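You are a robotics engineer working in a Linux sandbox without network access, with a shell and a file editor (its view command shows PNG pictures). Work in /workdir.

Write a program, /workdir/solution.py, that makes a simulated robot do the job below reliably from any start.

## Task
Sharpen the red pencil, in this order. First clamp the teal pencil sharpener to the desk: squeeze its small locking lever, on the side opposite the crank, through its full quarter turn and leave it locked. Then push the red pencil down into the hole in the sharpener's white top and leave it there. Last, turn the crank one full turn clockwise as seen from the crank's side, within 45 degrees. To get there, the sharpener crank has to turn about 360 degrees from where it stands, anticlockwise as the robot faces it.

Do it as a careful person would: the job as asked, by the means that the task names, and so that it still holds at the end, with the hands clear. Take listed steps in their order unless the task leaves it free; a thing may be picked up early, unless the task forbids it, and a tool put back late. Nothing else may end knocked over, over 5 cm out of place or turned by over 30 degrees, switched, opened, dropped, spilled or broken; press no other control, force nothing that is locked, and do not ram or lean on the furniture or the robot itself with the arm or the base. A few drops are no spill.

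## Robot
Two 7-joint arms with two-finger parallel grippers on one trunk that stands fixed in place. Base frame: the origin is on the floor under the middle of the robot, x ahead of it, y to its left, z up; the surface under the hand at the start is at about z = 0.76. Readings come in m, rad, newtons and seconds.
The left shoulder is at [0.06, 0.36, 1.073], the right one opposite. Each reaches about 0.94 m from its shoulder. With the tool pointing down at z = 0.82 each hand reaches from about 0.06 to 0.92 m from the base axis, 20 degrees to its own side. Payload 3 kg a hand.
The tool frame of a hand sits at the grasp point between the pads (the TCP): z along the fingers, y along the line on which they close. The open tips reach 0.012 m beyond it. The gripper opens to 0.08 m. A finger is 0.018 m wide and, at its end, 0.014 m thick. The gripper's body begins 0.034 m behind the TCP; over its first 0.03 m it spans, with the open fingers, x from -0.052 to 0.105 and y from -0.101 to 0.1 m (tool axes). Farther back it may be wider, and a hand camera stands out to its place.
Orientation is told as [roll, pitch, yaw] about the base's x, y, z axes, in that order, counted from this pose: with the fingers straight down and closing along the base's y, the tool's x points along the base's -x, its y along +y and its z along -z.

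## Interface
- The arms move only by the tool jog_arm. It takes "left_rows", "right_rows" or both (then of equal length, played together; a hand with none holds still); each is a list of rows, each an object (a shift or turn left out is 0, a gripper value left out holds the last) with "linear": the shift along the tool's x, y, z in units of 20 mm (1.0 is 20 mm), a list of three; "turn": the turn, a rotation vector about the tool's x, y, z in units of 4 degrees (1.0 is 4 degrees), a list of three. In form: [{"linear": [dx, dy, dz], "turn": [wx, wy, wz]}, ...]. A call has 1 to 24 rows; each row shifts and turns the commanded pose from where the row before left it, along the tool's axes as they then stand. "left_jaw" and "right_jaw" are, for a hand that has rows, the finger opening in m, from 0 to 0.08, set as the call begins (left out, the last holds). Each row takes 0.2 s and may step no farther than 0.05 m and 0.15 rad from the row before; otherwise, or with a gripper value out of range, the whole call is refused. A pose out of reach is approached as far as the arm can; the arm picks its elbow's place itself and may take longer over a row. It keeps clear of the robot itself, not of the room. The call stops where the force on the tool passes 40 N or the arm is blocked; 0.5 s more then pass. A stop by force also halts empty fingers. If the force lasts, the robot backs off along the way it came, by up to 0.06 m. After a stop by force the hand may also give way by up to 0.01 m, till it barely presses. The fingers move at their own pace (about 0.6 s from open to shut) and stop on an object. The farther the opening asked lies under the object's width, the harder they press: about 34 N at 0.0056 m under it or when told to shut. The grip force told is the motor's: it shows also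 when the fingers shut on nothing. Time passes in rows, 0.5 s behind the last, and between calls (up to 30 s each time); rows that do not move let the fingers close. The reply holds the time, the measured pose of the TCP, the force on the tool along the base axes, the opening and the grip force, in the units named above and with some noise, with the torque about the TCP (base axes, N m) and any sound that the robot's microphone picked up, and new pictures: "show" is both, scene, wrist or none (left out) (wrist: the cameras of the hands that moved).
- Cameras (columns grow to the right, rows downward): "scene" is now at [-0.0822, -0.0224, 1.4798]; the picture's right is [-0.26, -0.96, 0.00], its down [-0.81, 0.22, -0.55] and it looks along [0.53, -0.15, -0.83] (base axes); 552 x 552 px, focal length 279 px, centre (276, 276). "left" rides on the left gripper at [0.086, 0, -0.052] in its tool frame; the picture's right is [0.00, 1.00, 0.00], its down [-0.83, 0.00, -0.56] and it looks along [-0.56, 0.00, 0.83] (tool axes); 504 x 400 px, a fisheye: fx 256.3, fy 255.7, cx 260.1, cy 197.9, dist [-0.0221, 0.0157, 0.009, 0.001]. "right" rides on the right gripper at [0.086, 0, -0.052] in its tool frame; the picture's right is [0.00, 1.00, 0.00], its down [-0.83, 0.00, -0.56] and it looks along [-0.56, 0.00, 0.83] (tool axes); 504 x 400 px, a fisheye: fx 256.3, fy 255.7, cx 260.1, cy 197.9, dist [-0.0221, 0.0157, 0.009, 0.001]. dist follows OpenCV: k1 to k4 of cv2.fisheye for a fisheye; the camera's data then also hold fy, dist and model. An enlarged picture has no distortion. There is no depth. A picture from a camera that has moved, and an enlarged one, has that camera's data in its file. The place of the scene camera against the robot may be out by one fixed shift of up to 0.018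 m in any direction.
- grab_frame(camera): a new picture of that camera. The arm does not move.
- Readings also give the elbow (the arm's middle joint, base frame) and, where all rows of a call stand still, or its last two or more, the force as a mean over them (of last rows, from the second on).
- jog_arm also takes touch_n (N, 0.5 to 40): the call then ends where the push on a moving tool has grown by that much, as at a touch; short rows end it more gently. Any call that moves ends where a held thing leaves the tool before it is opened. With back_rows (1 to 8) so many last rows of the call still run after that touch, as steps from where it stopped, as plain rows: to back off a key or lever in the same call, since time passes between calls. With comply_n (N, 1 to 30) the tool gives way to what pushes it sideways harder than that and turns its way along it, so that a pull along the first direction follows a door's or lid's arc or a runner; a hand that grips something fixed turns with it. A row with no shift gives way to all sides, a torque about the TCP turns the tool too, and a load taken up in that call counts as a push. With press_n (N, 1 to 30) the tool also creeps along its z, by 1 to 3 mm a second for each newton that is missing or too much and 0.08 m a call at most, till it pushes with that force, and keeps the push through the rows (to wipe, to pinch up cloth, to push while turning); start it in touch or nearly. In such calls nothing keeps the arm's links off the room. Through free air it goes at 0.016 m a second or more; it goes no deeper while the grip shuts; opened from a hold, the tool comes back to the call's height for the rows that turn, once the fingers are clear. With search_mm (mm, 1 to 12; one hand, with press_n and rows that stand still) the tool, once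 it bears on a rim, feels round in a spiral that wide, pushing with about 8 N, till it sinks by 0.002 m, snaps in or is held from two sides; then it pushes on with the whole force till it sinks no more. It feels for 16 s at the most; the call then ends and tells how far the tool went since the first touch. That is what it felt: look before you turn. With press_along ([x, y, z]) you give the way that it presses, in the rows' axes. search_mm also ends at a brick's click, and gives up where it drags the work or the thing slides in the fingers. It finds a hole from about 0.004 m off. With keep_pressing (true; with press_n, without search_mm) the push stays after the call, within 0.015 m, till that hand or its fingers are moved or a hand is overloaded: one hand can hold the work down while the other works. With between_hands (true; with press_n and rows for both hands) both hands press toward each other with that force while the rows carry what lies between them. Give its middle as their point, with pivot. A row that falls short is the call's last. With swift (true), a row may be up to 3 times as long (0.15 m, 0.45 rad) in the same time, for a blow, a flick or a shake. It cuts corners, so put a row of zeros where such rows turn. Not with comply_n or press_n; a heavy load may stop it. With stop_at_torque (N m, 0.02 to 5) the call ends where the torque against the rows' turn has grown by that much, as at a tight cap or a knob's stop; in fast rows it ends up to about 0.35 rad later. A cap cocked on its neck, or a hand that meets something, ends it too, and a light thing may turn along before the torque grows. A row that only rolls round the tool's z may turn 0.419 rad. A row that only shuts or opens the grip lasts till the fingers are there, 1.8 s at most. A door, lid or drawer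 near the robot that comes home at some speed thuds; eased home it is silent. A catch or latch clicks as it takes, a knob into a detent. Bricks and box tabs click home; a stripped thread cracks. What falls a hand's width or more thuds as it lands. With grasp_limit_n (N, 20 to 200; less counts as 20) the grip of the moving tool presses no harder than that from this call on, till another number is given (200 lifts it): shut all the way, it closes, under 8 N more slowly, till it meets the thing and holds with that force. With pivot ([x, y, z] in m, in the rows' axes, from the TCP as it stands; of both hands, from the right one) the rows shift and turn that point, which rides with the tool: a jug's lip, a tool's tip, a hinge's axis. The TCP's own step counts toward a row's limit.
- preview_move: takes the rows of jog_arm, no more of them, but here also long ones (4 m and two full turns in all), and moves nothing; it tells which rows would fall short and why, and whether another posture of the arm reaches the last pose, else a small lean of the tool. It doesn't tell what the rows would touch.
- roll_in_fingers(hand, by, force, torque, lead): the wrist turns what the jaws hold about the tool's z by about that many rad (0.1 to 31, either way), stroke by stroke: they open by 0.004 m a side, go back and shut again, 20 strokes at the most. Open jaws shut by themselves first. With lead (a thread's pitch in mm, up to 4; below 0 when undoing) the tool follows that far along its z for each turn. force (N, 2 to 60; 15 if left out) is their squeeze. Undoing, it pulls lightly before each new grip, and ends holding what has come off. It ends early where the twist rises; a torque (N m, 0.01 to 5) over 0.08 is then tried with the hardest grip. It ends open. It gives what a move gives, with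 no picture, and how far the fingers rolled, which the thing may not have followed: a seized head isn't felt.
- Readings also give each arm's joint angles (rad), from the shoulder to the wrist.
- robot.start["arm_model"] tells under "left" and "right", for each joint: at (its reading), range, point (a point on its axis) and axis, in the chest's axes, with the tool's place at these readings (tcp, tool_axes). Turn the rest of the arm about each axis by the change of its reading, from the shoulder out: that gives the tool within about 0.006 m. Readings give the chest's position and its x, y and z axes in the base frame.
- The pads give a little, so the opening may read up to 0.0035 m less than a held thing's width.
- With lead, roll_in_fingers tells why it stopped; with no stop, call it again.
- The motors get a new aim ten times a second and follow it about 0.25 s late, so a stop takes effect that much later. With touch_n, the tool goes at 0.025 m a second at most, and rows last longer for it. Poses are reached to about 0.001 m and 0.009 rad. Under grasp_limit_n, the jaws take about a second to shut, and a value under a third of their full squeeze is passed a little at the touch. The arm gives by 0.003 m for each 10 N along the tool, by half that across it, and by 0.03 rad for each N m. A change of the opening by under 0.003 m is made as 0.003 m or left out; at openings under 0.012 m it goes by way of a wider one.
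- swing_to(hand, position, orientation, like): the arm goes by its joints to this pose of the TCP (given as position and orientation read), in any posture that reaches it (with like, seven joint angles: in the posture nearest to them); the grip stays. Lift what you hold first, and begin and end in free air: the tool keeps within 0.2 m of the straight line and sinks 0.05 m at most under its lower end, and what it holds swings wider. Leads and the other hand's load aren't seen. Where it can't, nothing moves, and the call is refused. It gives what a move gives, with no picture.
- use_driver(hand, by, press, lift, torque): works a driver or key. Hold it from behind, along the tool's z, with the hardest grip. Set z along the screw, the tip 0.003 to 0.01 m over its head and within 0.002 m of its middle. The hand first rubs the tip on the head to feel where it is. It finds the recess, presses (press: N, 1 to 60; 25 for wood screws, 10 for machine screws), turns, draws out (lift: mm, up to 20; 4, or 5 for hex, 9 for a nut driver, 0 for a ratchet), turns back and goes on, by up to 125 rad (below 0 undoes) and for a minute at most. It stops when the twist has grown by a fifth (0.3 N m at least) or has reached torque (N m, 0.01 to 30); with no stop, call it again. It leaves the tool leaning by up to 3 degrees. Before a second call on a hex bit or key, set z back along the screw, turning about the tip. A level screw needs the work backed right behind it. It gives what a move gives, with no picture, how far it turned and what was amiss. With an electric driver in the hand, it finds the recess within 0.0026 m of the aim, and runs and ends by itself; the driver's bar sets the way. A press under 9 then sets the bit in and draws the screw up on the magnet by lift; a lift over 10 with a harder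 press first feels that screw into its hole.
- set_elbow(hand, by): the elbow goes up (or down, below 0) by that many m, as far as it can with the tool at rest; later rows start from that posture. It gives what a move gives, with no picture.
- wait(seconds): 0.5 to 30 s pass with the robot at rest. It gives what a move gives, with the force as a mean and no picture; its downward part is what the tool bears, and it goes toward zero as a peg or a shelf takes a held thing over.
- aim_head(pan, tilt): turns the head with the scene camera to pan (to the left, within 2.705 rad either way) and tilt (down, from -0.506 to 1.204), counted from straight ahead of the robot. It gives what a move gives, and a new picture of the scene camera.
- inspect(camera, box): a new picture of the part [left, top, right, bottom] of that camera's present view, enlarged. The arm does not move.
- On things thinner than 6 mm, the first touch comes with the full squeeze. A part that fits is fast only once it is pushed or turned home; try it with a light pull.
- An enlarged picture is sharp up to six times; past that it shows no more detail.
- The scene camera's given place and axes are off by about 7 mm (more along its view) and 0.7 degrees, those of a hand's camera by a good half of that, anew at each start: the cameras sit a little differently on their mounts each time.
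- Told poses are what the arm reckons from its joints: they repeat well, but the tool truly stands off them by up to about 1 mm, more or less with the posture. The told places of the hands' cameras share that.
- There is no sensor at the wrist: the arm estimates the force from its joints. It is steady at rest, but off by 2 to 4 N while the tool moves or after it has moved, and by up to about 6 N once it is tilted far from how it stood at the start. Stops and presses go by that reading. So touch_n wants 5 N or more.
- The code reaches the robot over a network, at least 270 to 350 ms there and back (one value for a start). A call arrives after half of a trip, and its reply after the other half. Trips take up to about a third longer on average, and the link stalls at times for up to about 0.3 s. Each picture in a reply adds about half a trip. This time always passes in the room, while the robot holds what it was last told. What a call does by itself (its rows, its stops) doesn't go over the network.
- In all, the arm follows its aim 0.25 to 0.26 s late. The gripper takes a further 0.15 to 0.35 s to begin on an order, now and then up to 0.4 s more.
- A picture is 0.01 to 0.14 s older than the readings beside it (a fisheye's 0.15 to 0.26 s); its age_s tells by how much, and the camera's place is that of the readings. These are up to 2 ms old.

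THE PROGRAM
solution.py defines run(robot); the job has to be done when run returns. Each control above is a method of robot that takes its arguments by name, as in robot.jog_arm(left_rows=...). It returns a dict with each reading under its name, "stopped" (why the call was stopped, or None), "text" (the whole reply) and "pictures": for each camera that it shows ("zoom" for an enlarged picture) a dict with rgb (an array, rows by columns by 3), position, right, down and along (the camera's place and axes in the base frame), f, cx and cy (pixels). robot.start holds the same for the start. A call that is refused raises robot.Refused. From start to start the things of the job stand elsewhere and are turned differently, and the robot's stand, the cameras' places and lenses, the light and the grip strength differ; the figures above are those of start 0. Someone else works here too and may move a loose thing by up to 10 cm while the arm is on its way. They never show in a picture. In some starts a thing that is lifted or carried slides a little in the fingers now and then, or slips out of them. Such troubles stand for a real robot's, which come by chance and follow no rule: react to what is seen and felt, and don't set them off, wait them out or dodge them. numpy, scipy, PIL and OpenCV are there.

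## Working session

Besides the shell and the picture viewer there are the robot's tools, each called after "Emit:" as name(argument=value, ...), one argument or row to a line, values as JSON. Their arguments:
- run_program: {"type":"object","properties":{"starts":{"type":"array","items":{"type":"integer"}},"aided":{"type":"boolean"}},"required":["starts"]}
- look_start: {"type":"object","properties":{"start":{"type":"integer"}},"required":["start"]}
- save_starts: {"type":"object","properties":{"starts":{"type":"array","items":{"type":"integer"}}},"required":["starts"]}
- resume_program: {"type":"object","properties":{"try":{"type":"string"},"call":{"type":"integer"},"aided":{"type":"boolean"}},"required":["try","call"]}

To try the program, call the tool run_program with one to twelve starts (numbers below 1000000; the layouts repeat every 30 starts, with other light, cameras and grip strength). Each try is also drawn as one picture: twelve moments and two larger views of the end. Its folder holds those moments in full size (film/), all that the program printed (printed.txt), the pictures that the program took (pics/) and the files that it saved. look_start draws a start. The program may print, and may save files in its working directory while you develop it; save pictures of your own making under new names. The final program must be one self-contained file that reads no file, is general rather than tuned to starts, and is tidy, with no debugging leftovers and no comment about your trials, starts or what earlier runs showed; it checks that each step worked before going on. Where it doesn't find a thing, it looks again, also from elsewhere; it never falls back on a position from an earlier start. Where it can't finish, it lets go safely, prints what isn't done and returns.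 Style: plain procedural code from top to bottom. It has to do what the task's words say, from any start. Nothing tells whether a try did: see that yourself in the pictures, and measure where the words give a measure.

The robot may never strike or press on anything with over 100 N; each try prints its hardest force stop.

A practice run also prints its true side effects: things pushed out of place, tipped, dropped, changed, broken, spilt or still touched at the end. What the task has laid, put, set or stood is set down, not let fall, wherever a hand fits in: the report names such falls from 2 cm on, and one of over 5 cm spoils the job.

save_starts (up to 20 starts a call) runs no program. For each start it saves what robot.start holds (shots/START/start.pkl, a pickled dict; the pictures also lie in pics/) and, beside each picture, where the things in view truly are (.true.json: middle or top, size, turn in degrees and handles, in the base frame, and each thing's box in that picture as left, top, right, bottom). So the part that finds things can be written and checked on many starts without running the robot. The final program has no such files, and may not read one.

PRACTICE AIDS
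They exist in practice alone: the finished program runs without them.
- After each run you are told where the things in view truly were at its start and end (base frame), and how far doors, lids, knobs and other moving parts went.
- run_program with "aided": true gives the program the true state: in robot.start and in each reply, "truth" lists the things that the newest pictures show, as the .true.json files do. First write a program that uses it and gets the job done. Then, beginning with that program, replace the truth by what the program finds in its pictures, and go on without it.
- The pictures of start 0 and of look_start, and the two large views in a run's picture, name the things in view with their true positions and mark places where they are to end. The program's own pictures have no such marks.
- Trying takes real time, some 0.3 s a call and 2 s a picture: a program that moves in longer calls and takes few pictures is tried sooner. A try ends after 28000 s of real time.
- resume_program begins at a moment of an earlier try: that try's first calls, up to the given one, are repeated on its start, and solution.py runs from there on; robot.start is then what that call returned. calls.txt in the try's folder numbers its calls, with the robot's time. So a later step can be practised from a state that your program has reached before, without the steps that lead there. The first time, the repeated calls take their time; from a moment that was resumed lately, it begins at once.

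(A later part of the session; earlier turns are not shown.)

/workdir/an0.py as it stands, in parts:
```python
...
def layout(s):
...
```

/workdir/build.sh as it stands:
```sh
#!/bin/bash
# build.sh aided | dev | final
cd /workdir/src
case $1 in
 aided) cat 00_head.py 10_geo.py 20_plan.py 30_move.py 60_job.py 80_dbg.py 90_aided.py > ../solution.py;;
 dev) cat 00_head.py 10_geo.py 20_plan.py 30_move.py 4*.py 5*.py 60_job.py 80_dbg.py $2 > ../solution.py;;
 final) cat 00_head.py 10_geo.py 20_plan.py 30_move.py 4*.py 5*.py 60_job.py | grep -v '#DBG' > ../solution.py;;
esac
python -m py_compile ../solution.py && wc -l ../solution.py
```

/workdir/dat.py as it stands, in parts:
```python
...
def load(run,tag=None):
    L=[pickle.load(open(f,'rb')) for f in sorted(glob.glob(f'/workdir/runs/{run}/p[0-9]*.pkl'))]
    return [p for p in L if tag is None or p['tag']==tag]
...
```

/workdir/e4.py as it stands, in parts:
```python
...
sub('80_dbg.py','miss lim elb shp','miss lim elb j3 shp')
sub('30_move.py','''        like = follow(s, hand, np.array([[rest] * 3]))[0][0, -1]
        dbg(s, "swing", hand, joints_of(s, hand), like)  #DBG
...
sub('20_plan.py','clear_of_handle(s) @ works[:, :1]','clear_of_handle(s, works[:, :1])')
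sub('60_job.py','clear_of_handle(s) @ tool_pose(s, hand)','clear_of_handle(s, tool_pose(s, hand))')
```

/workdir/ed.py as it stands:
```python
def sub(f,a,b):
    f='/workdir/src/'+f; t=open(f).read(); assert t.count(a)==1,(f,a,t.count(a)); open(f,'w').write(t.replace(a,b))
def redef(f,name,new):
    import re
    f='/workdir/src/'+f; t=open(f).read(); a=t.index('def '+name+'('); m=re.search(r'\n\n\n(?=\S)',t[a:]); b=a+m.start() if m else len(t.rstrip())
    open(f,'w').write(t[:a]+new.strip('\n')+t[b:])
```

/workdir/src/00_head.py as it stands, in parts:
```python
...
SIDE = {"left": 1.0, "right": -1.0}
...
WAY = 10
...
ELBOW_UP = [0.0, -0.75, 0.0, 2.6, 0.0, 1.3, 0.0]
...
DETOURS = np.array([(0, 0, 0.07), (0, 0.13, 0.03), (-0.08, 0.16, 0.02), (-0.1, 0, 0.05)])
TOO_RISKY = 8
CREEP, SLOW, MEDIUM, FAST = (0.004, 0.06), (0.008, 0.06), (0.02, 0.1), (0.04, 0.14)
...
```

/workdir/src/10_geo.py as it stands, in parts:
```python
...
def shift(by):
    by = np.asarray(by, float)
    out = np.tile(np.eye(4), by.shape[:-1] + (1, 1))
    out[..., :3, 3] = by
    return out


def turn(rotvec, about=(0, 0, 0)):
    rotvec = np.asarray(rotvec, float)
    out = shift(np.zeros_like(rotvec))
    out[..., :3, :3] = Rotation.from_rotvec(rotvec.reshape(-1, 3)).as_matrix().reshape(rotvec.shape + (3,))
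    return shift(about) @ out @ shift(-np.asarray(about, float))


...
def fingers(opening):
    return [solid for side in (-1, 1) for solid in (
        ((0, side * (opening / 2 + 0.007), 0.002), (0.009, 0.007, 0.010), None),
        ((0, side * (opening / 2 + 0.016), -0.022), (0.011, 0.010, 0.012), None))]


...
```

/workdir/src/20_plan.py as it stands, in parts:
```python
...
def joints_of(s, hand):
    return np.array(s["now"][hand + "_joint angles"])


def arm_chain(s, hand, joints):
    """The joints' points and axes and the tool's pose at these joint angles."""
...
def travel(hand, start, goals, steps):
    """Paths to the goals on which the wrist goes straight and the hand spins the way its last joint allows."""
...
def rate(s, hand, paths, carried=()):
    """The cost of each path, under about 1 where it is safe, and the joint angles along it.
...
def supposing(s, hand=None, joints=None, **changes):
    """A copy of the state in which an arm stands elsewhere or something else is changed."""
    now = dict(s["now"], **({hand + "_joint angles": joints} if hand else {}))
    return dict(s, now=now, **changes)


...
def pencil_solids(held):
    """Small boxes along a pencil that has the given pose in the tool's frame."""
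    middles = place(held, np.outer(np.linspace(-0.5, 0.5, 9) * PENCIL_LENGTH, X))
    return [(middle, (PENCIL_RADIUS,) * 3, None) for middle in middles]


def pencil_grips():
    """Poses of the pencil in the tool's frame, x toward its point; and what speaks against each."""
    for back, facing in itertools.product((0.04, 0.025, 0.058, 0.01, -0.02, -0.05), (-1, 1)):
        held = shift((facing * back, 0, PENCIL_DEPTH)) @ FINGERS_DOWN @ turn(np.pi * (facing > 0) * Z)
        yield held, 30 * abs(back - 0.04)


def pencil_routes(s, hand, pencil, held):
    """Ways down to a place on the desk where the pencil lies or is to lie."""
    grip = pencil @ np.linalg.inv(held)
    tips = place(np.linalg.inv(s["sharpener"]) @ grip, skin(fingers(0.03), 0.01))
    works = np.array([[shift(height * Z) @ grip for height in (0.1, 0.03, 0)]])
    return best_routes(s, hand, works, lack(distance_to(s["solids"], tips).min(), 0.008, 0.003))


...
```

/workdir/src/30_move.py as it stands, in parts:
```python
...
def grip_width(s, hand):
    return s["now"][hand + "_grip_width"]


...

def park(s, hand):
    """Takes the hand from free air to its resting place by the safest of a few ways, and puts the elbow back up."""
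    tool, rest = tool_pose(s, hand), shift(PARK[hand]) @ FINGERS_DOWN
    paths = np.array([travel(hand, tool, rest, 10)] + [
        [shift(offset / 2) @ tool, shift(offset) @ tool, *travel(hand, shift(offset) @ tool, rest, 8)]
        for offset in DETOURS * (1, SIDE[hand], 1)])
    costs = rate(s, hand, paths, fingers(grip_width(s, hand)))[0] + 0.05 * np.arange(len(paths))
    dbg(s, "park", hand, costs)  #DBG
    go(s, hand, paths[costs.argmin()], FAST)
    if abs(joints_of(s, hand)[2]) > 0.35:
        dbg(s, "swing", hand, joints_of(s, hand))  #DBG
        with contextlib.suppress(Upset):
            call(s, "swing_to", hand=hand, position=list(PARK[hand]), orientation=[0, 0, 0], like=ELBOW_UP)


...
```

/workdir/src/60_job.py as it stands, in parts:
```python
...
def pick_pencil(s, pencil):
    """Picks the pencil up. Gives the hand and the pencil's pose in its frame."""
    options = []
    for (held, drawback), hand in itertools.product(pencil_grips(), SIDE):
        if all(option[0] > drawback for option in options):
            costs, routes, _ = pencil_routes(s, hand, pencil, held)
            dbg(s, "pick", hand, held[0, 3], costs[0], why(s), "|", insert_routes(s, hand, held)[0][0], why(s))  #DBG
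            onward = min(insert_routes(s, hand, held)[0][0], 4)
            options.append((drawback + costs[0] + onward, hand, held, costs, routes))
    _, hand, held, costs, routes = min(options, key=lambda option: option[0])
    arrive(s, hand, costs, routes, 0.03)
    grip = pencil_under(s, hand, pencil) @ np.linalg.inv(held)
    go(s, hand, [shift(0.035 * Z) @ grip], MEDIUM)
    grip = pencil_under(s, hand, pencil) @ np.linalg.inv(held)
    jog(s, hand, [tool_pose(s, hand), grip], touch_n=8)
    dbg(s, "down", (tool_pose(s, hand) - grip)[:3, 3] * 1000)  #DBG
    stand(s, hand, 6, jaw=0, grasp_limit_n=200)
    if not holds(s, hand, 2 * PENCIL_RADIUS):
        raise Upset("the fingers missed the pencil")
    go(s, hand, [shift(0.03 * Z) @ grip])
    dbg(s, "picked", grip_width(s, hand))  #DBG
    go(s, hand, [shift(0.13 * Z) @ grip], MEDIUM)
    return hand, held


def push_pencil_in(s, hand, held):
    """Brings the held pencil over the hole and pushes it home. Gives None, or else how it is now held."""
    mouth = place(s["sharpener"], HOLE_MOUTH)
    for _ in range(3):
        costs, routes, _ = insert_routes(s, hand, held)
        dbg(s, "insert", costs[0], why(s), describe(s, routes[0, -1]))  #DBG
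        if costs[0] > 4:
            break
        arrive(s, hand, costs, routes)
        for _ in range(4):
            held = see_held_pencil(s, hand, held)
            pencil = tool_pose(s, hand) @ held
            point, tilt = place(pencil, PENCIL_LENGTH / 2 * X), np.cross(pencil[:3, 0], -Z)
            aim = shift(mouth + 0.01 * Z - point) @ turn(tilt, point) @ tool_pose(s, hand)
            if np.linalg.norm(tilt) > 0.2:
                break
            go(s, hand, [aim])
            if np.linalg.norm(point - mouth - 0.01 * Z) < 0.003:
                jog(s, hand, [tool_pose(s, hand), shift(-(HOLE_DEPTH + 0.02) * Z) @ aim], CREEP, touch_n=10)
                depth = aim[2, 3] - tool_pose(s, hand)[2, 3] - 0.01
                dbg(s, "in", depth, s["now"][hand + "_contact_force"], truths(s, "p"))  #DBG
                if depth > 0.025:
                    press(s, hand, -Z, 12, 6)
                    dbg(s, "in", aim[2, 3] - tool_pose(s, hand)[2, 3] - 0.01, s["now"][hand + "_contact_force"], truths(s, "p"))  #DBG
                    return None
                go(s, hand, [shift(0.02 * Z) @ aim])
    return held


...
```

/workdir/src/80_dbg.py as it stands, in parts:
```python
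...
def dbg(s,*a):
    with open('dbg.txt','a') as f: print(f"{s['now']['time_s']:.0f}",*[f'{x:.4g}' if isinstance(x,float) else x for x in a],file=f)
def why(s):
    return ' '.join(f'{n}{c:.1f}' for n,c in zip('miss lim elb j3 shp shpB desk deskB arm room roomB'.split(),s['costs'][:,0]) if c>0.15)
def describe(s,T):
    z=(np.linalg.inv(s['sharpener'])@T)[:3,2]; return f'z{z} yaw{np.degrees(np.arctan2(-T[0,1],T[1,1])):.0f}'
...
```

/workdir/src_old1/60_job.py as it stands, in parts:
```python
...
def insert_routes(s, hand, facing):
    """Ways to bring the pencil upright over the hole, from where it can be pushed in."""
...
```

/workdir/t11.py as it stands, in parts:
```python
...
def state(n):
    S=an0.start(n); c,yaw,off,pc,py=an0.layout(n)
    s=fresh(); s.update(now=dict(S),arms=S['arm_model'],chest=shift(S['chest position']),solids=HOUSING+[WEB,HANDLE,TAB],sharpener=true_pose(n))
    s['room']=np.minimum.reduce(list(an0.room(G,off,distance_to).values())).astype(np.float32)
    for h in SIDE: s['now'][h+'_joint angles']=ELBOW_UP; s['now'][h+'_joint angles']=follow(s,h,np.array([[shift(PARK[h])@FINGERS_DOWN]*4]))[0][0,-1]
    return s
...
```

```bash
cd /workdir && python - <<'E'
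from ed import *
sub('60_job.py','''            costs, routes, _ = pencil_routes(s, hand, pencil, held)
            dbg(s, "pick", hand, held[0, 3], costs[0], why(s), "|", insert_routes(s, hand, held)[0][0], why(s))  #DBG
            onward = min(insert_routes(s, hand, held)[0][0], 4)
''','''            costs, routes, joints = pencil_routes(s, hand, pencil, held)
            onward = min(insert_routes(supposing(s, hand, joints[0, WAY]), hand, held)[0][0], 4)
            dbg(s, "pick", hand, held[0, 3], costs[0], why(s), "|", onward)  #DBG
''')
sub('30_move.py','''    paths = np.array([travel(hand, tool, rest, 10)] + [
        [shift(offset / 2) @ tool, shift(offset) @ tool, *travel(hand, shift(offset) @ tool, rest, 8)]
        for offset in DETOURS * (1, SIDE[hand], 1)])
''','''    by_joints = arm_chain(s, hand, np.linspace(joints_of(s, hand), ELBOW_UP, 11)[1:-1])[2]
    paths = np.array([travel(hand, tool, rest, 10)] + [
        [shift(offset / 2) @ tool, shift(offset) @ tool, *travel(hand, shift(offset) @ tool, rest, 8)]
        for offset in DETOURS * (1, SIDE[hand], 1)] + [[*by_joints, rest]])
''')
E
cat > t27.py <<'E'
from t11 import *
head=load('034_start208','hole')[0]['position']
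def one(n):
    s=state(n); s['lenses']={'scene':{'position':head}}; s['unseen']=[]
    c,yaw,off,pc,py=an0.layout(n)
    out=f'{n}'
    for flip in (0,np.pi):
        pencil=shift([pc[0],pc[1],.764])@turn((py+flip)*Z); out+=' ||'
        for (held,_),hand in itertools.product(list(pencil_grips())[:2],SIDE):
            costs,routes,j=pencil_routes(s,hand,pencil,held)
            out+=f' {min(costs[0],9):.1f}+{min(insert_routes(s,hand,held)[0][0],9):.1f}/{min(insert_routes(supposing(s,hand,j[0,WAY]),hand,held)[0][0],9):.1f}'
    print(out,flush=True)
if __name__=='__main__':
    with mp.Pool(2) as p: p.map(one,range(30),1)
E
grep -n "def layout" -A12 an0.py; OMP_NUM_THREADS=1 python t27.py | sort -n
```

```text
2:def layout(s):
3-    T={}
4-    for c in ['scene','left','right']:
5-        for t in json.load(open(f'/workdir/shots/{s}/pics/000_{c}.true.json'))['things']:
6-            T.setdefault(t['name'],[]).append(t)
7-    c=np.array(T['sharpener hole'][0]['top']); yaw=np.radians(T['sharpener hole'][0]['yaw']-90)
8-    off=np.array(T['scribbled card'][0]['centre'])-[0.6,0.26,0.76] if 'scribbled card' in T else np.array(T['rubber stamp'][0]['centre'])-[0.67,-0.27,0.799]
9-    pen=[t for t in T['coloured pencil'] if not(t['yaw']==90 and t['centre'][1]<-0.33)][0]
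10-    return c,yaw,off,np.array(pen['centre']),np.radians(pen['yaw'])
11-def start(s): return pickle.load(open(f'/workdir/shots/{s}/start.pkl','rb'))
12-def seg(P,a,b):
13-    a=np.array(a);b=np.array(b);t=np.clip((P-a)@(b-a)/((b-a)@(b-a)),0,1);return np.linalg.norm(P-a-t[...,None]*(b-a),axis=-1)
14-def room(P,off,distance_to):
0 || 0.0+0.0/0.0 0.1+0.1/0.1 0.0+0.0/3.4 0.1+0.0/1.9 || 0.1+0.0/0.2 0.1+0.1/0.3 0.1+0.0/0.0 0.1+0.0/0.0
1 || 0.1+0.1/0.2 9.0+0.0/2.6 9.0+0.0/6.6 0.3+0.0/0.1 || 9.0+0.1/0.9 0.7+0.0/0.4 1.8+0.0/3.1 9.0+0.0/2.7
2 || 0.0+0.0/0.0 0.7+0.1/0.5 0.0+0.1/4.3 0.7+0.0/0.3 || 0.1+0.0/0.4 3.5+0.1/0.8 0.1+0.1/0.1 1.4+0.0/1.1
3 || 0.0+0.0/0.0 0.1+0.0/0.0 0.0+0.0/6.0 0.1+0.0/3.1 || 0.1+0.0/0.8 0.2+0.0/0.3 0.1+0.0/0.0 0.2+0.0/0.0
4 || 9.0+0.0/0.2 0.2+0.0/0.0 0.1+0.0/0.0 9.0+2.1/9.0 || 0.3+0.0/0.1 9.0+0.0/1.3 9.0+0.0/7.6 1.8+2.1/3.7
5 || 0.1+0.0/0.0 0.5+0.1/0.1 0.1+0.0/0.2 4.4+0.0/3.4 || 0.4+0.0/0.1 3.5+0.1/4.5 0.9+0.0/0.9 0.4+0.0/0.1
6 || 1.5+0.0/0.0 0.1+0.1/0.1 0.0+0.0/2.1 9.0+0.0/9.0 || 0.1+0.0/0.0 9.0+0.1/5.7 9.0+0.0/9.0 0.1+0.0/0.9
7 || 0.1+0.0/0.0 9.0+0.0/0.3 9.0+0.0/0.7 0.7+0.0/0.3 || 9.0+0.0/0.4 1.2+0.0/0.6 1.7+0.0/2.0 9.0+0.0/0.6
8 || 0.1+0.0/0.1 0.5+0.1/0.4 0.1+0.0/0.0 0.2+0.1/0.3 || 0.0+0.0/0.0 0.1+0.1/0.1 0.0+0.0/2.5 0.1+0.1/3.0
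9 || 0.2+0.0/0.0 9.0+0.1/0.3 3.9+0.0/3.6 0.6+0.1/0.3 || 3.7+0.0/4.8 1.3+0.1/0.9 0.1+0.0/0.3 9.0+0.1/3.3
10 || 0.0+0.0/0.0 0.1+0.1/0.8 0.0+0.0/0.0 0.1+0.4/1.8 || 0.0+0.0/0.0 0.0+0.1/0.1 0.0+0.0/2.6 0.0+0.4/4.5
11 || 0.8+0.0/0.4 1.6+0.1/1.4 0.9+0.0/0.5 0.4+0.1/0.1 || 0.1+0.0/0.0 0.1+0.1/0.1 0.1+0.0/0.1 0.4+0.1/9.0
12 || 0.1+0.0/0.5 0.7+0.0/0.3 0.1+0.0/0.0 0.7+0.0/0.3 || 0.2+0.0/0.0 0.1+0.0/0.0 0.2+0.0/2.9 0.1+0.0/0.0
13 || 9.0+0.0/0.4 0.2+0.0/0.1 0.0+0.0/1.2 9.0+0.0/1.4 || 0.0+0.0/0.0 9.0+0.0/0.6 9.0+0.0/2.8 0.1+0.0/0.0
14 || 0.1+0.0/0.0 9.0+0.1/0.3 4.1+0.0/3.7 0.6+0.0/0.3 || 3.7+0.0/5.5 1.5+0.1/1.0 0.1+0.0/0.3 9.0+0.0/2.6
15 || 0.1+0.0/0.0 2.3+0.0/0.4 0.1+0.0/6.6 0.8+0.0/0.3 || 0.4+0.0/1.3 9.0+0.0/0.7 0.0+0.0/0.2 9.0+0.0/3.3
16 || 0.0+0.0/0.0 0.5+0.0/0.2 0.0+0.0/3.4 9.0+0.0/0.4 || 0.1+0.0/0.1 9.0+0.0/1.8 0.1+0.0/0.3 0.5+0.0/0.1
17 || 0.4+0.0/0.1 0.2+0.0/0.0 9.0+0.0/0.6 0.2+0.0/3.8 || 9.0+0.0/1.3 0.4+0.0/0.3 0.4+0.0/0.1 0.4+0.0/0.2
18 || 0.1+0.0/0.0 9.0+0.1/0.3 4.4+0.0/3.9 0.5+0.0/0.3 || 4.1+0.0/5.7 1.3+0.1/1.0 0.1+0.0/1.4 9.0+0.0/1.8
19 || 0.0+0.0/0.0 0.6+0.1/0.1 1.5+0.0/9.0 0.4+0.0/0.4 || 9.0+0.0/1.6 1.3+0.1/0.8 0.1+0.0/0.1 3.1+0.0/1.9
20 || 0.0+0.0/0.3 9.0+0.0/0.6 0.1+0.0/0.0 1.3+0.0/0.8 || 0.1+0.0/0.0 1.5+0.0/0.8 0.1+0.0/3.7 3.5+0.0/0.7
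21 || 9.0+0.0/6.0 0.4+0.2/0.4 0.1+0.0/0.3 4.4+0.0/4.4 || 0.1+0.0/0.0 9.0+0.2/6.2 4.4+0.0/3.9 0.2+0.0/1.3
22 || 1.3+0.0/1.1 0.2+0.0/0.1 0.1+0.0/0.0 0.2+0.0/0.0 || 0.1+0.0/0.0 0.1+0.0/0.0 0.1+0.0/5.5 0.1+0.0/2.0
23 || 1.1+0.0/0.0 0.1+0.1/0.7 0.1+0.0/0.0 0.1+0.1/0.1 || 0.0+0.0/0.0 0.2+0.1/0.1 0.1+0.0/1.2 0.2+0.1/3.4
24 || 0.1+0.0/0.3 9.0+0.2/0.2 9.0+0.0/4.1 0.2+0.0/0.3 || 9.0+0.0/5.7 0.4+0.2/0.3 0.0+0.0/3.8 9.0+0.0/2.6
25 || 0.1+0.0/0.0 0.1+0.1/0.1 0.1+0.0/3.8 0.1+0.0/4.0 || 0.2+0.0/0.1 0.2+0.1/0.6 0.2+0.0/0.0 0.2+0.0/0.1
26 || 9.0+0.0/6.4 9.0+0.1/1.1 0.4+0.0/5.3 9.0+0.0/3.6 || 0.0+0.0/0.0 9.0+0.1/1.0 9.0+0.0/5.1 1.2+0.0/0.7
27 || 4.1+0.0/6.0 0.8+0.0/0.4 0.1+0.0/0.1 9.0+0.0/1.5 || 0.1+0.0/0.0 9.0+0.0/0.0 3.8+0.0/3.8 0.4+0.0/0.1
28 || 0.3+0.0/0.1 3.6+0.1/4.9 0.5+0.0/0.8 0.4+1.3/1.3 || 0.1+0.0/0.0 0.4+0.1/0.1 0.1+0.0/0.3 4.5+1.3/3.5
29 || 0.0+0.0/0.0 1.4+0.2/0.1 9.0+0.0/9.0 0.1+0.1/0.6 || 9.0+0.0/1.0 0.3+0.2/0.2 0.0+0.0/0.1 9.0+0.1/1.3
```

```bash
cd /workdir && python - <<'E'
from ed import *
sub('00_head.py','TOO_RISKY = 8','AWKWARD, CRAMPED, TOO_RISKY = 2, 4, 8')
sub('30_move.py','def park(s, hand):','def park(s, hand, carried=()):')
sub('30_move.py','costs = rate(s, hand, paths, fingers(grip_width(s, hand)))[0]','costs = rate(s, hand, paths, [*fingers(grip_width(s, hand)), *carried])[0]')
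sub('60_job.py','''            onward = min(insert_routes(supposing(s, hand, joints[0, WAY]), hand, held)[0][0], 4)
''','''            direct = insert_routes(supposing(s, hand, joints[0, WAY]), hand, held)[0][0]
            onward = min(direct, AWKWARD + insert_routes(s, hand, held)[0][0], CRAMPED)
''')
sub('60_job.py','''        costs, routes, _ = insert_routes(s, hand, held)
        dbg(s, "insert", costs[0], why(s), describe(s, routes[0, -1]))  #DBG
        if costs[0] > 4:
''','''        if insert_routes(s, hand, held)[0][0] > AWKWARD:
            park(s, hand, pencil_solids(held))
        costs, routes, _ = insert_routes(s, hand, held)
        dbg(s, "insert", costs[0], why(s), describe(s, routes[0, -1]))  #DBG
        if costs[0] > CRAMPED:
''')
E
./build.sh final && python chk.py; ./build.sh dev; sed -n '/^def pick_pencil/,/^def lay_pencil/p' src/60_job.py | grep -v DBG | head -60
```

```text
1332 ../solution.py
unused top {'run'}
['arms', 'chest', 'crank', 'doubted', 'f', 'last', 'lenses', 'lever', 'now', 'offsets', 'pencil place', 'position', 'rgb', 'robot', 'room', 'sharpener', 'solids', 'unseen']
[]
long []
1431 ../solution.py
def pick_pencil(s, pencil):
    """Picks the pencil up. Gives the hand and the pencil's pose in its frame."""
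    options = []
    for (held, drawback), hand in itertools.product(pencil_grips(), SIDE):
        if all(option[0] > drawback for option in options):
            costs, routes, joints = pencil_routes(s, hand, pencil, held)
            direct = insert_routes(supposing(s, hand, joints[0, WAY]), hand, held)[0][0]
            onward = min(direct, AWKWARD + insert_routes(s, hand, held)[0][0], CRAMPED)
            options.append((drawback + costs[0] + onward, hand, held, costs, routes))
    _, hand, held, costs, routes = min(options, key=lambda option: option[0])
    arrive(s, hand, costs, routes, 0.03)
    grip = pencil_under(s, hand, pencil) @ np.linalg.inv(held)
    go(s, hand, [shift(0.035 * Z) @ grip], MEDIUM)
    grip = pencil_under(s, hand, pencil) @ np.linalg.inv(held)
    jog(s, hand, [tool_pose(s, hand), grip], touch_n=8)
    stand(s, hand, 6, jaw=0, grasp_limit_n=200)
    if not holds(s, hand, 2 * PENCIL_RADIUS):
        raise Upset("the fingers missed the pencil")
    go(s, hand, [shift(0.03 * Z) @ grip])
    go(s, hand, [shift(0.13 * Z) @ grip], MEDIUM)
    return hand, held


def push_pencil_in(s, hand, held):
    """Brings the held pencil over the hole and pushes it home. Gives None, or else how it is now held."""
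    mouth = place(s["sharpener"], HOLE_MOUTH)
    for _ in range(3):
        if insert_routes(s, hand, held)[0][0] > AWKWARD:
            park(s, hand, pencil_solids(held))
        costs, routes, _ = insert_routes(s, hand, held)
        if costs[0] > CRAMPED:
            break
        arrive(s, hand, costs, routes)
        for _ in range(4):
            held = see_held_pencil(s, hand, held)
            pencil = tool_pose(s, hand) @ held
            point, tilt = place(pencil, PENCIL_LENGTH / 2 * X), np.cross(pencil[:3, 0], -Z)
            aim = shift(mouth + 0.01 * Z - point) @ turn(tilt, point) @ tool_pose(s, hand)
            if np.linalg.norm(tilt) > 0.2:
                break
            go(s, hand, [aim])
            if np.linalg.norm(point - mouth - 0.01 * Z) < 0.003:
                jog(s, hand, [tool_pose(s, hand), shift(-(HOLE_DEPTH + 0.02) * Z) @ aim], CREEP, touch_n=10)
                depth = aim[2, 3] - tool_pose(s, hand)[2, 3] - 0.01
                if depth > 0.025:
                    press(s, hand, -Z, 12, 6)
                    return None
                go(s, hand, [shift(0.02 * Z) @ aim])
    return held


def lay_pencil_down(s, hand, held, pencil):
```

Emit:
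run_program(
  starts=[264,243,236,240,242,225,226,230,232,235,222,229],
)

```text
start 264: the program ran to its end; ended at 538 s after 242 calls; force stops 0; side effects: none; picture: runs/036_start264/film.png
truly, at the start (base frame, m): suction lever middle [0.656, -0.038, 0.803], turned to 0.0 degrees (shut 0.0, open 90.0); coloured pencil middle [0.374, -0.084, 0.763], turned -101.0 degrees; sharpener hole top [0.636, 0.002, 0.845], turned -154.0 degrees; sharpener crank middle [0.613, 0.049, 0.851], turned to 0.0 degrees (shut 0.0, open 360.0); scribbled card middle [0.6, 0.16, 0.76], its own corners [[0.544, 0.209, 0.76], [0.583, 0.088, 0.76], [0.656, 0.111, 0.76], [0.617, 0.232, 0.76]], 100% lying open; pencil sharpener middle [0.636, 0.002, 0.82], turned -154.0 degrees; the mystery of the old mill cover middle [0.462, 0.368, 0.804], turned to -0.0 degrees (shut 0.0, open 178.0); paperback book middle [0.462, 0.368, 0.799], turned -49.0 degrees; hattie and the kite cover middle [0.46, 0.366, 0.794], turned to -0.0 degrees (shut 0.0, open 178.0); paperback book middle [0.46, 0.366, 0.787], turned -49.0 degrees; paperback book middle [0.46, 0.366, 0.778], turned -49.0 degrees; puzzle club cover middle [0.459, 0.365, 0.775], turned to -0.0 degrees (shut 0.0, open 178.0); paperback book middle [0.459, 0.365, 0.772], turned -48.0 degrees; the lilac summer cover middle [0.458, 0.364, 0.769], turned to -0.0 degrees (shut 0.0, open 178.0); paperback book middle [0.457, 0.364, 0.764], turned -49.0 degrees; house drawing middle [0.77, 0.34, 0.76], its own corners [[0.696, 0.445, 0.76], [0.696, 0.235, 0.76], [0.844, 0.235, 0.761], [0.844, 0.445, 0.76]], 100% lying open
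truly, at the end (base frame, m): suction lever middle [0.674, -0.028, 0.782], turned to 90.0 degrees (shut 0.0, open 90.0); coloured pencil middle [0.632, 0.006, 0.919], turned -37.0 degrees; sharpener hole top [0.635, 0.002, 0.845], turned -153.0 degrees; sharpener crank middle [0.616, 0.05, 0.85], turned to 350.5 degrees (shut 0.0, open 360.0); tied bunch of flowers middle [0.326, 0.558, 0.993], turned 0.0 degrees; the mystery of the old mill cover middle [0.462, 0.368, 0.804], turned to -0.0 degrees (shut 0.0, open 178.0); paperback book middle [0.462, 0.368, 0.799], turned -49.0 degrees; hattie and the kite cover middle [0.46, 0.366, 0.794], turned to -0.0 degrees (shut 0.0, open 178.0); paperback book middle [0.46, 0.366, 0.787], turned -49.0 degrees; paperback book middle [0.46, 0.366, 0.778], turned -49.0 degrees; puzzle club cover middle [0.459, 0.365, 0.775], turned to -0.0 degrees (shut 0.0, open 178.0); paperback book middle [0.459, 0.365, 0.772], turned -48.0 degrees; the lilac summer cover middle [0.458, 0.364, 0.769], turned to -0.0 degrees (shut 0.0, open 178.0); paperback book middle [0.457, 0.364, 0.764], turned -49.0 degrees; coloured pencil middle [0.45, -0.551, 0.763], turned 90.0 degrees; coloured pencil middle [0.38, -0.601, 0.763], turned 90.0 degrees
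truly, parts that move: suction lever turns from 0 (shut) to 90 (open) degrees: 0 at the start, 0 to 90 on the way, 90 at the end; sharpener crank turns from 0 (shut) to 360 (open) degrees: 0 at the start, -0.5 to 350.7 on the way, 350.5 at the end; the mystery of the old mill cover turns from 0 (shut) to 178 (open) degrees: -0 at the start, -0 to -0 on the way, -0 at the end; hattie and the kite cover turns from 0 (shut) to 178 (open) degrees: -0 at the start, -0 to -0 on the way, -0 at the end; puzzle club cover turns from 0 (shut) to 178 (open) degrees: -0 at the start, -0 to -0 on the way, -0 at the end; the lilac summer cover turns from 0 (shut) to 178 (open) degrees: -0 at the start, -0 to -0 on the way, -0 at the end; dial turns from 0 (shut) to 355 (open) degrees: 0 at the start, 0 to 0 on the way, 0 at the end; desk lamp switch slides from 0 (shut) to 2 (open) mm: -0 at the start, -0 to -0 on the way, -0 at the end
Setback: the pencil is no longer where it was
Done: the sharpener is clamped, the pencil is in and the crank has made its turn.

start 243: the program ran to its end; ended at 448 s after 206 calls; force stops 0; side effects: none; picture: runs/036_start243/film.png
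truly, at the start (base frame, m): suction lever middle [0.627, -0.045, 0.803], turned to 0.0 degrees (shut 0.0, open 90.0); coloured pencil middle [0.39, 0.052, 0.763], turned -156.0 degrees; sharpener hole top [0.658, -0.013, 0.845], turned 136.0 degrees; sharpener crank middle [0.694, 0.024, 0.851], turned to 0.0 degrees (shut 0.0, open 360.0); rubber stamp middle [0.72, -0.32, 0.799], turned -78.0 degrees; reading record card middle [0.61, -0.395, 0.76], turned -90.0 degrees; scribbled card middle [0.65, 0.21, 0.76], its own corners [[0.594, 0.259, 0.76], [0.633, 0.138, 0.76], [0.706, 0.161, 0.76], [0.667, 0.282, 0.76]], 100% lying open; the mystery of the old mill cover middle [0.512, 0.418, 0.804], turned to -0.0 degrees (shut 0.0, open 178.0); pencil sharpener middle [0.658, -0.013, 0.82], turned 136.0 degrees; paperback book middle [0.512, 0.418, 0.799], turned -49.0 degrees; dial middle [0.79, -0.21, 0.808], turned to 0.0 degrees (shut 0.0, open 355.0); hattie and the kite cover middle [0.51, 0.416, 0.794], turned to -0.0 degrees (shut 0.0, open 178.0); paperback book middle [0.51, 0.416, 0.787], turned -49.0 degrees; paperback book middle [0.51, 0.416, 0.778], turned -49.0 degrees; puzzle club cover middle [0.509, 0.415, 0.775], turned to -0.0 degrees (shut 0.0, open 178.0); paperback book middle [0.509, 0.415, 0.772], turned -48.0 degrees
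truly, at the end (base frame, m): suction lever middle [0.642, -0.06, 0.782], turned to 90.0 degrees (shut 0.0, open 90.0); coloured pencil middle [0.658, -0.012, 0.919], turned -106.0 degrees; sharpener hole top [0.658, -0.013, 0.845], turned 136.0 degrees; sharpener crank middle [0.697, 0.022, 0.85], turned to 352.1 degrees (shut 0.0, open 360.0); tied bunch of flowers middle [0.376, 0.608, 0.993], turned 0.0 degrees; the mystery of the old mill cover middle [0.512, 0.418, 0.804], turned to -0.0 degrees (shut 0.0, open 178.0); paperback book middle [0.512, 0.418, 0.799], turned -49.0 degrees; hattie and the kite cover middle [0.51, 0.416, 0.794], turned to -0.0 degrees (shut 0.0, open 178.0); paperback book middle [0.51, 0.416, 0.787], turned -49.0 degrees; paperback book middle [0.51, 0.416, 0.778], turned -49.0 degrees; puzzle club cover middle [0.509, 0.415, 0.775], turned to -0.0 degrees (shut 0.0, open 178.0); coloured pencil middle [0.43, -0.551, 0.763], turned 90.0 degrees; paperback book middle [0.509, 0.415, 0.772], turned -48.0 degrees; coloured pencil middle [0.5, -0.501, 0.763], turned 90.0 degrees; the lilac summer cover middle [0.508, 0.414, 0.769], turned to -0.0 degrees (shut 0.0, open 178.0); paperback book middle [0.507, 0.414, 0.764], turned -49.0 degrees
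truly, parts that move: suction lever turns from 0 (shut) to 90 (open) degrees: 0 at the start, 0 to 90 on the way, 90 at the end; sharpener crank turns from 0 (shut) to 360 (open) degrees: 0 at the start, -3.2 to 352.3 on the way, 352.1 at the end; the mystery of the old mill cover turns from 0 (shut) to 178 (open) degrees: -0 at the start, -0 to -0 on the way, -0 at the end; dial turns from 0 (shut) to 355 (open) degrees: 0 at the start, 0 to 0 on the way, 0 at the end; hattie and the kite cover turns from 0 (shut) to 178 (open) degrees: -0 at the start, -0 to -0 on the way, -0 at the end; puzzle club cover turns from 0 (shut) to 178 (open) degrees: -0 at the start, -0 to -0 on the way, -0 at the end; the lilac summer cover turns from 0 (shut) to 178 (open) degrees: -0 at the start, -0 to -0 on the way, -0 at the end; desk lamp switch slides from 0 (shut) to 2 (open) mm: -0 at the start, -0 to -0 on the way, -0 at the end
Done: the sharpener is clamped, the pencil is in and the crank has made its turn.

start 236: the program ran to its end; ended at 2576 s after 1050 calls; force stops 0; side effects: none; picture: runs/036_start236/film.png
truly, at the start (base frame, m): suction lever middle [0.604, 0.005, 0.803], turned to 0.0 degrees (shut 0.0, open 90.0); coloured pencil middle [0.326, -0.246, 0.763], turned 73.0 degrees; sharpener hole top [0.634, 0.038, 0.845], turned 138.0 degrees; sharpener crank middle [0.669, 0.077, 0.851], turned to 0.0 degrees (shut 0.0, open 360.0); pencil sharpener middle [0.634, 0.038, 0.82], turned 138.0 degrees; reading record card middle [0.56, -0.345, 0.76], turned -90.0 degrees; rubber stamp middle [0.67, -0.27, 0.799], turned -78.0 degrees; shavings tray middle [0.642, 0.031, 0.789], turned 138.0 degrees; coloured pencil middle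 [0.45, -0.451, 0.763], turned 90.0 degrees; scribbled card middle [0.6, 0.26, 0.76], its own corners [[0.544, 0.309, 0.76], [0.583, 0.188, 0.76], [0.656, 0.211, 0.76], [0.617, 0.332, 0.76]], 100% lying open; notepad middle [0.56, -0.49, 0.764], turned -88.0 degrees; dial middle [0.74, -0.16, 0.808], turned to 0.0 degrees (shut 0.0, open 355.0); coloured pencil middle [0.38, -0.501, 0.763], turned 90.0 degrees; ink pad middle [0.734, -0.37, 0.767], turned 0.0 degrees; coin middle [0.68, -0.46, 0.761], turned 0.0 degrees; reading timer middle [0.74, -0.16, 0.777], turned -90.0 degrees
truly, at the end (base frame, m): suction lever middle [0.62, -0.01, 0.782], turned to 90.0 degrees (shut 0.0, open 90.0); coloured pencil middle [0.274, -0.246, 0.763], turned 80.0 degrees; sharpener hole top [0.634, 0.038, 0.845], turned 138.0 degrees; sharpener crank middle [0.669, 0.077, 0.851], turned to 0.0 degrees (shut 0.0, open 360.0); the mystery of the old mill cover middle [0.462, 0.468, 0.804], turned to -0.0 degrees (shut 0.0, open 178.0); coloured pencil middle [0.45, -0.451, 0.763], turned 90.0 degrees; paperback book middle [0.462, 0.468, 0.799], turned -49.0 degrees; coloured pencil middle [0.38, -0.501, 0.763], turned 90.0 degrees; hattie and the kite cover middle [0.46, 0.466, 0.794], turned to -0.0 degrees (shut 0.0, open 178.0); tied bunch of flowers middle [0.326, 0.658, 0.993], turned 0.0 degrees; paperback book middle [0.46, 0.466, 0.787], turned -49.0 degrees; paperback book middle [0.46, 0.466, 0.778], turned -49.0 degrees; puzzle club cover middle [0.459, 0.465, 0.775], turned to -0.0 degrees (shut 0.0, open 178.0); paperback book middle [0.459, 0.465, 0.772], turned -48.0 degrees; the lilac summer cover middle [0.458, 0.464, 0.769], turned to -0.0 degrees (shut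 0.0, open 178.0); paperback book middle [0.457, 0.464, 0.764], turned -49.0 degrees
truly, parts that move: suction lever turns from 0 (shut) to 90 (open) degrees: 0 at the start, 0 to 90 on the way, 90 at the end; sharpener crank turns from 0 (shut) to 360 (open) degrees: 0 at the start, 0 to 0 on the way, 0 at the end; dial turns from 0 (shut) to 355 (open) degrees: 0 at the start, 0 to 0 on the way, 0 at the end; the mystery of the old mill cover turns from 0 (shut) to 178 (open) degrees: -0 at the start, -0 to -0 on the way, -0 at the end; hattie and the kite cover turns from 0 (shut) to 178 (open) degrees: -0 at the start, -0 to -0 on the way, -0 at the end; puzzle club cover turns from 0 (shut) to 178 (open) degrees: -0 at the start, -0 to -0 on the way, -0 at the end; the lilac summer cover turns from 0 (shut) to 178 (open) degrees: -0 at the start, -0 to -0 on the way, -0 at the end; winding key turns from 0 (shut) to 1440 (open) degrees: -0 at the start, -0 to -0 on the way, -0 at the end
Setback: the pencil is no longer where it was
Setback: the red pencil is not to be seen
Setback: the red pencil is not to be seen
Setback: the red pencil is not to be seen
Setback: the red pencil is not to be seen
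Setback: the red pencil is not to be seen
Setback: the red pencil is not to be seen
Setback: the red pencil is not to be seen
Setback: the red pencil is not to be seen
Setback: the red pencil is not to be seen
Setback: the red pencil is not to be seen
Setback: the red pencil is not to be seen
Setback: the red pencil is not to be seen
Setback: the red pencil is not to be seen
Setback: the red pencil is not to be seen
Not done: putting the pencil in, turning the crank (the pencil would not go in).

start 240: the program ran to its end; ended at 549 s after 241 calls; force stops 0; side effects: none; picture: runs/036_start240/film.png
truly, at the start (base frame, m): suction lever middle [0.575, -0.057, 0.803], turned to 0.0 degrees (shut 0.0, open 90.0); coloured pencil middle [0.407, 0.075, 0.763], turned -155.0 degrees; sharpener hole top [0.617, -0.072, 0.845], turned 71.0 degrees; sharpener crank middle [0.666, -0.089, 0.851], turned to 0.0 degrees (shut 0.0, open 360.0); rubber stamp middle [0.67, -0.27, 0.799], turned -78.0 degrees; scribbled card middle [0.6, 0.26, 0.76], its own corners [[0.544, 0.309, 0.76], [0.583, 0.188, 0.76], [0.656, 0.211, 0.76], [0.617, 0.332, 0.76]], 100% lying open; reading record card middle [0.56, -0.345, 0.76], turned -90.0 degrees; dial middle [0.74, -0.16, 0.808], turned to 0.0 degrees (shut 0.0, open 355.0); pencil sharpener middle [0.617, -0.072, 0.82], turned 71.0 degrees; ink pad middle [0.734, -0.37, 0.767], turned 0.0 degrees; reading timer middle [0.74, -0.16, 0.777], turned -90.0 degrees; shavings tray middle [0.613, -0.082, 0.789], turned 71.0 degrees; coin middle [0.68, -0.46, 0.761], turned 0.0 degrees; ink pad lid middle [0.81, -0.37, 0.772], turned to 180.0 degrees (shut 0.0, open 180.0); notepad middle [0.56, -0.49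, 0.764], turned -88.0 degrees; coloured pencil middle [0.45, -0.451, 0.763], turned 90.0 degrees
truly, at the end (base frame, m): suction lever middle [0.533, -0.092, 0.782], turned to 90.0 degrees (shut 0.0, open 90.0); coloured pencil middle [0.579, -0.066, 0.918], turned -94.0 degrees; sharpener hole top [0.579, -0.072, 0.845], turned 89.0 degrees; sharpener crank middle [0.63, -0.077, 0.85], turned to 350.9 degrees (shut 0.0, open 360.0); the mystery of the old mill cover middle [0.462, 0.468, 0.804], turned to -0.0 degrees (shut 0.0, open 178.0); paperback book middle [0.462, 0.468, 0.799], turned -49.0 degrees; coloured pencil middle [0.45, -0.451, 0.763], turned 90.0 degrees; coloured pencil middle [0.38, -0.501, 0.763], turned 90.0 degrees; hattie and the kite cover middle [0.46, 0.466, 0.794], turned to -0.0 degrees (shut 0.0, open 178.0); tied bunch of flowers middle [0.326, 0.658, 0.993], turned 0.0 degrees; paperback book middle [0.46, 0.466, 0.787], turned -49.0 degrees; paperback book middle [0.46, 0.466, 0.778], turned -49.0 degrees; puzzle club cover middle [0.459, 0.465, 0.775], turned to -0.0 degrees (shut 0.0, open 178.0); paperback book middle [0.459, 0.465, 0.772], turned -48.0 degrees; the lilac summer cover middle [0.458, 0.464, 0.769], turned to -0.0 degrees (shut 0.0, open 178.0); paperback book middle [0.457, 0.464, 0.764], turned -49.0 degrees
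truly, parts that move: suction lever turns from 0 (shut) to 90 (open) degrees: 0 at the start, 0 to 90 on the way, 90 at the end; sharpener crank turns from 0 (shut) to 360 (open) degrees: 0 at the start, -0.4 to 351.1 on the way, 350.9 at the end; dial turns from 0 (shut) to 355 (open) degrees: 0 at the start, 0 to 0 on the way, 0 at the end; ink pad lid turns from 0 (shut) to 180 (open) degrees: 180 at the start, 180 to 180 on the way, 180 at the end; the mystery of the old mill cover turns from 0 (shut) to 178 (open) degrees: -0 at the start, -0 to -0 on the way, -0 at the end; hattie and the kite cover turns from 0 (shut) to 178 (open) degrees: -0 at the start, -0 to -0 on the way, -0 at the end; puzzle club cover turns from 0 (shut) to 178 (open) degrees: -0 at the start, -0 to -0 on the way, -0 at the end; the lilac summer cover turns from 0 (shut) to 178 (open) degrees: -0 at the start, -0 to -0 on the way, -0 at the end
Done: the sharpener is clamped, the pencil is in and the crank has made its turn.

start 242: the program ran to its end; ended at 489 s after 231 calls; force stops 0; side effects: none; picture: runs/036_start242/film.png
truly, at the start (base frame, m): suction lever middle [0.631, 0.045, 0.803], turned to 0.0 degrees (shut 0.0, open 90.0); coloured pencil middle [0.328, -0.179, 0.763], turned 156.0 degrees; sharpener hole top [0.637, 0.089, 0.845], turned 173.0 degrees; sharpener crank middle [0.644, 0.141, 0.851], turned to 0.0 degrees (shut 0.0, open 360.0); scribbled card middle [0.6, 0.31, 0.76], its own corners [[0.544, 0.359, 0.76], [0.583, 0.238, 0.76], [0.656, 0.261, 0.76], [0.617, 0.382, 0.76]], 100% lying open; pencil sharpener middle [0.637, 0.089, 0.82], turned 173.0 degrees; the mystery of the old mill cover middle [0.462, 0.518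, 0.804], turned to -0.0 degrees (shut 0.0, open 178.0); paperback book middle [0.462, 0.518, 0.799], turned -49.0 degrees; reading record card middle [0.56, -0.295, 0.76], turned -90.0 degrees; hattie and the kite cover middle [0.46, 0.516, 0.794], turned to -0.0 degrees (shut 0.0, open 178.0); rubber stamp middle [0.67, -0.22, 0.799], turned -78.0 degrees; paperback book middle [0.46, 0.516, 0.787], turned -49.0 degrees; paperback book middle [0.46, 0.516, 0.778], turned -49.0 degrees; puzzle club cover middle [0.459, 0.515, 0.775], turned to -0.0 degrees (shut 0.0, open 178.0); paperback book middle [0.459, 0.515, 0.772], turned -48.0 degrees; the lilac summer cover middle [0.458, 0.514, 0.769], turned to -0.0 degrees (shut 0.0, open 178.0)
truly, at the end (base frame, m): suction lever middle [0.653, 0.042, 0.782], turned to 90.0 degrees (shut 0.0, open 90.0); coloured pencil middle [0.642, 0.09, 0.919], turned -164.0 degrees; sharpener hole top [0.638, 0.089, 0.845], turned 172.0 degrees; sharpener crank middle [0.647, 0.14, 0.85], turned to 353.1 degrees (shut 0.0, open 360.0); coloured pencil middle [0.38, -0.451, 0.763], turned 90.0 degrees; coloured pencil middle [0.45, -0.401, 0.763], turned 90.0 degrees; the mystery of the old mill cover middle [0.462, 0.518, 0.804], turned to -0.0 degrees (shut 0.0, open 178.0); paperback book middle [0.462, 0.518, 0.799], turned -49.0 degrees; hattie and the kite cover middle [0.46, 0.516, 0.794], turned to -0.0 degrees (shut 0.0, open 178.0); paperback book middle [0.46, 0.516, 0.787], turned -49.0 degrees; notepad middle [0.56, -0.44, 0.764], turned -88.0 degrees; paperback book middle [0.46, 0.516, 0.778], turned -49.0 degrees; felt board eraser middle [0.555, -0.56, 0.776], turned 8.0 degrees; paperback book middle [0.459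, 0.515, 0.772], turned -48.0 degrees; the lilac summer cover middle [0.458, 0.514, 0.769], turned to -0.0 degrees (shut 0.0, open 178.0); paperback book middle [0.457, 0.514, 0.764], turned -49.0 degrees
truly, parts that move: suction lever turns from 0 (shut) to 90 (open) degrees: 0 at the start, 0 to 90 on the way, 90 at the end; sharpener crank turns from 0 (shut) to 360 (open) degrees: 0 at the start, 0 to 353.2 on the way, 353.1 at the end; the mystery of the old mill cover turns from 0 (shut) to 178 (open) degrees: -0 at the start, -0 to -0 on the way, -0 at the end; hattie and the kite cover turns from 0 (shut) to 178 (open) degrees: -0 at the start, -0 to -0 on the way, -0 at the end; puzzle club cover turns from 0 (shut) to 178 (open) degrees: -0 at the start, -0 to -0 on the way, -0 at the end; the lilac summer cover turns from 0 (shut) to 178 (open) degrees: -0 at the start, -0 to -0 on the way, -0 at the end; winding key turns from 0 (shut) to 1440 (open) degrees: -0 at the start, -0 to -0 on the way, -0 at the end; music box lid turns from 0 (shut) to 100 (open) degrees: -0 at the start, -0 to -0 on the way, -0 at the end
Setback: the sharpener is no longer where it was
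Done: the sharpener is clamped, the pencil is in and the crank has made its turn.

start 225: the program ran to its end; ended at 508 s after 278 calls; force stops 0; side effects: sharpener tipped; sharpener drawer tipped; sharpener was pushed out of place; picture: runs/036_start225/film.png
truly, at the start (base frame, m): suction lever middle [0.564, 0.142, 0.803], turned to 0.0 degrees (shut 0.0, open 90.0); coloured pencil middle [0.328, -0.231, 0.763], turned -167.0 degrees; sharpener hole top [0.606, 0.126, 0.845], turned 70.0 degrees; sharpener crank middle [0.655, 0.108, 0.851], turned to 0.0 degrees (shut 0.0, open 360.0); dial middle [0.74, -0.11, 0.808], turned to 0.0 degrees (shut 0.0, open 355.0); rubber stamp middle [0.67, -0.22, 0.799], turned -78.0 degrees; pencil sharpener middle [0.606, 0.126, 0.82], turned 70.0 degrees; reading timer middle [0.74, -0.11, 0.777], turned -90.0 degrees; scribbled card middle [0.6, 0.31, 0.76], its own corners [[0.544, 0.359, 0.76], [0.583, 0.238, 0.76], [0.656, 0.261, 0.76], [0.617, 0.382, 0.76]], 100% lying open; reading record card middle [0.56, -0.295, 0.76], turned -90.0 degrees; shavings tray middle [0.602, 0.116, 0.789], turned 70.0 degrees; the mystery of the old mill cover middle [0.462, 0.518, 0.804], turned to -0.0 degrees (shut 0.0, open 178.0); paperback book middle [0.462, 0.518, 0.799], turned -49.0 degrees; hattie and the kite cover middle [0.46, 0.516, 0.794], turned to -0.0 degrees (shut 0.0, open 178.0); ink pad middle [0.734, -0.32, 0.767], turned 0.0 degrees; paperback book middle [0.46, 0.516, 0.787], turned -49.0 degrees
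truly, at the end (base frame, m): suction lever middle [0.591, -0.028, 0.79], turned to 89.9 degrees (shut 0.0, open 90.0); coloured pencil middle [0.759, -0.08, 0.773], turned 162.0 degrees; sharpener hole top [0.671, -0.038, 0.793], turned -41.0 degrees; sharpener crank middle [0.709, -0.003, 0.793], turned to 3.9 degrees (shut 0.0, open 360.0); coloured pencil middle [0.38, -0.451, 0.763], turned 90.0 degrees; coloured pencil middle [0.45, -0.401, 0.763], turned 90.0 degrees; the mystery of the old mill cover middle [0.462, 0.518, 0.804], turned to -0.0 degrees (shut 0.0, open 178.0); paperback book middle [0.462, 0.518, 0.799], turned -49.0 degrees; hattie and the kite cover middle [0.46, 0.516, 0.794], turned to -0.0 degrees (shut 0.0, open 178.0); notepad middle [0.56, -0.44, 0.764], turned -88.0 degrees; paperback book middle [0.46, 0.516, 0.787], turned -49.0 degrees; paperback book middle [0.46, 0.516, 0.778], turned -49.0 degrees; puzzle club cover middle [0.459, 0.515, 0.775], turned to -0.0 degrees (shut 0.0, open 178.0); felt board eraser middle [0.555, -0.56, 0.776], turned 8.0 degrees; paperback book middle [0.459, 0.515, 0.772], turned -48.0 degrees; the lilac summer cover middle [0.458, 0.514, 0.769], turned to -0.0 degrees (shut 0.0, open 178.0)
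truly, parts that move: suction lever turns from 0 (shut) to 90 (open) degrees: 0 at the start, 0 to 90 on the way, 89.9 at the end; sharpener crank turns from 0 (shut) to 360 (open) degrees: 0 at the start, 0 to 12.3 on the way, 3.9 at the end; dial turns from 0 (shut) to 355 (open) degrees: 0 at the start, 0 to 0 on the way, 0 at the end; the mystery of the old mill cover turns from 0 (shut) to 178 (open) degrees: -0 at the start, -0 to -0 on the way, -0 at the end; hattie and the kite cover turns from 0 (shut) to 178 (open) degrees: -0 at the start, -0 to -0 on the way, -0 at the end; puzzle club cover turns from 0 (shut) to 178 (open) degrees: -0 at the start, -0 to -0 on the way, -0 at the end; the lilac summer cover turns from 0 (shut) to 178 (open) degrees: -0 at the start, -0 to -0 on the way, -0 at the end; winding key turns from 0 (shut) to 1440 (open) degrees: -0 at the start, -0 to -0 on the way, -0 at the end
Setback: the left arm was stopped on its way: stopped in row 3 (left hand): the force on the tool changed by as much as was asked; the commanded pose now lies on the row's line, as far along as the tool got
Not done: turning the crank (the sharpener is not to be seen).

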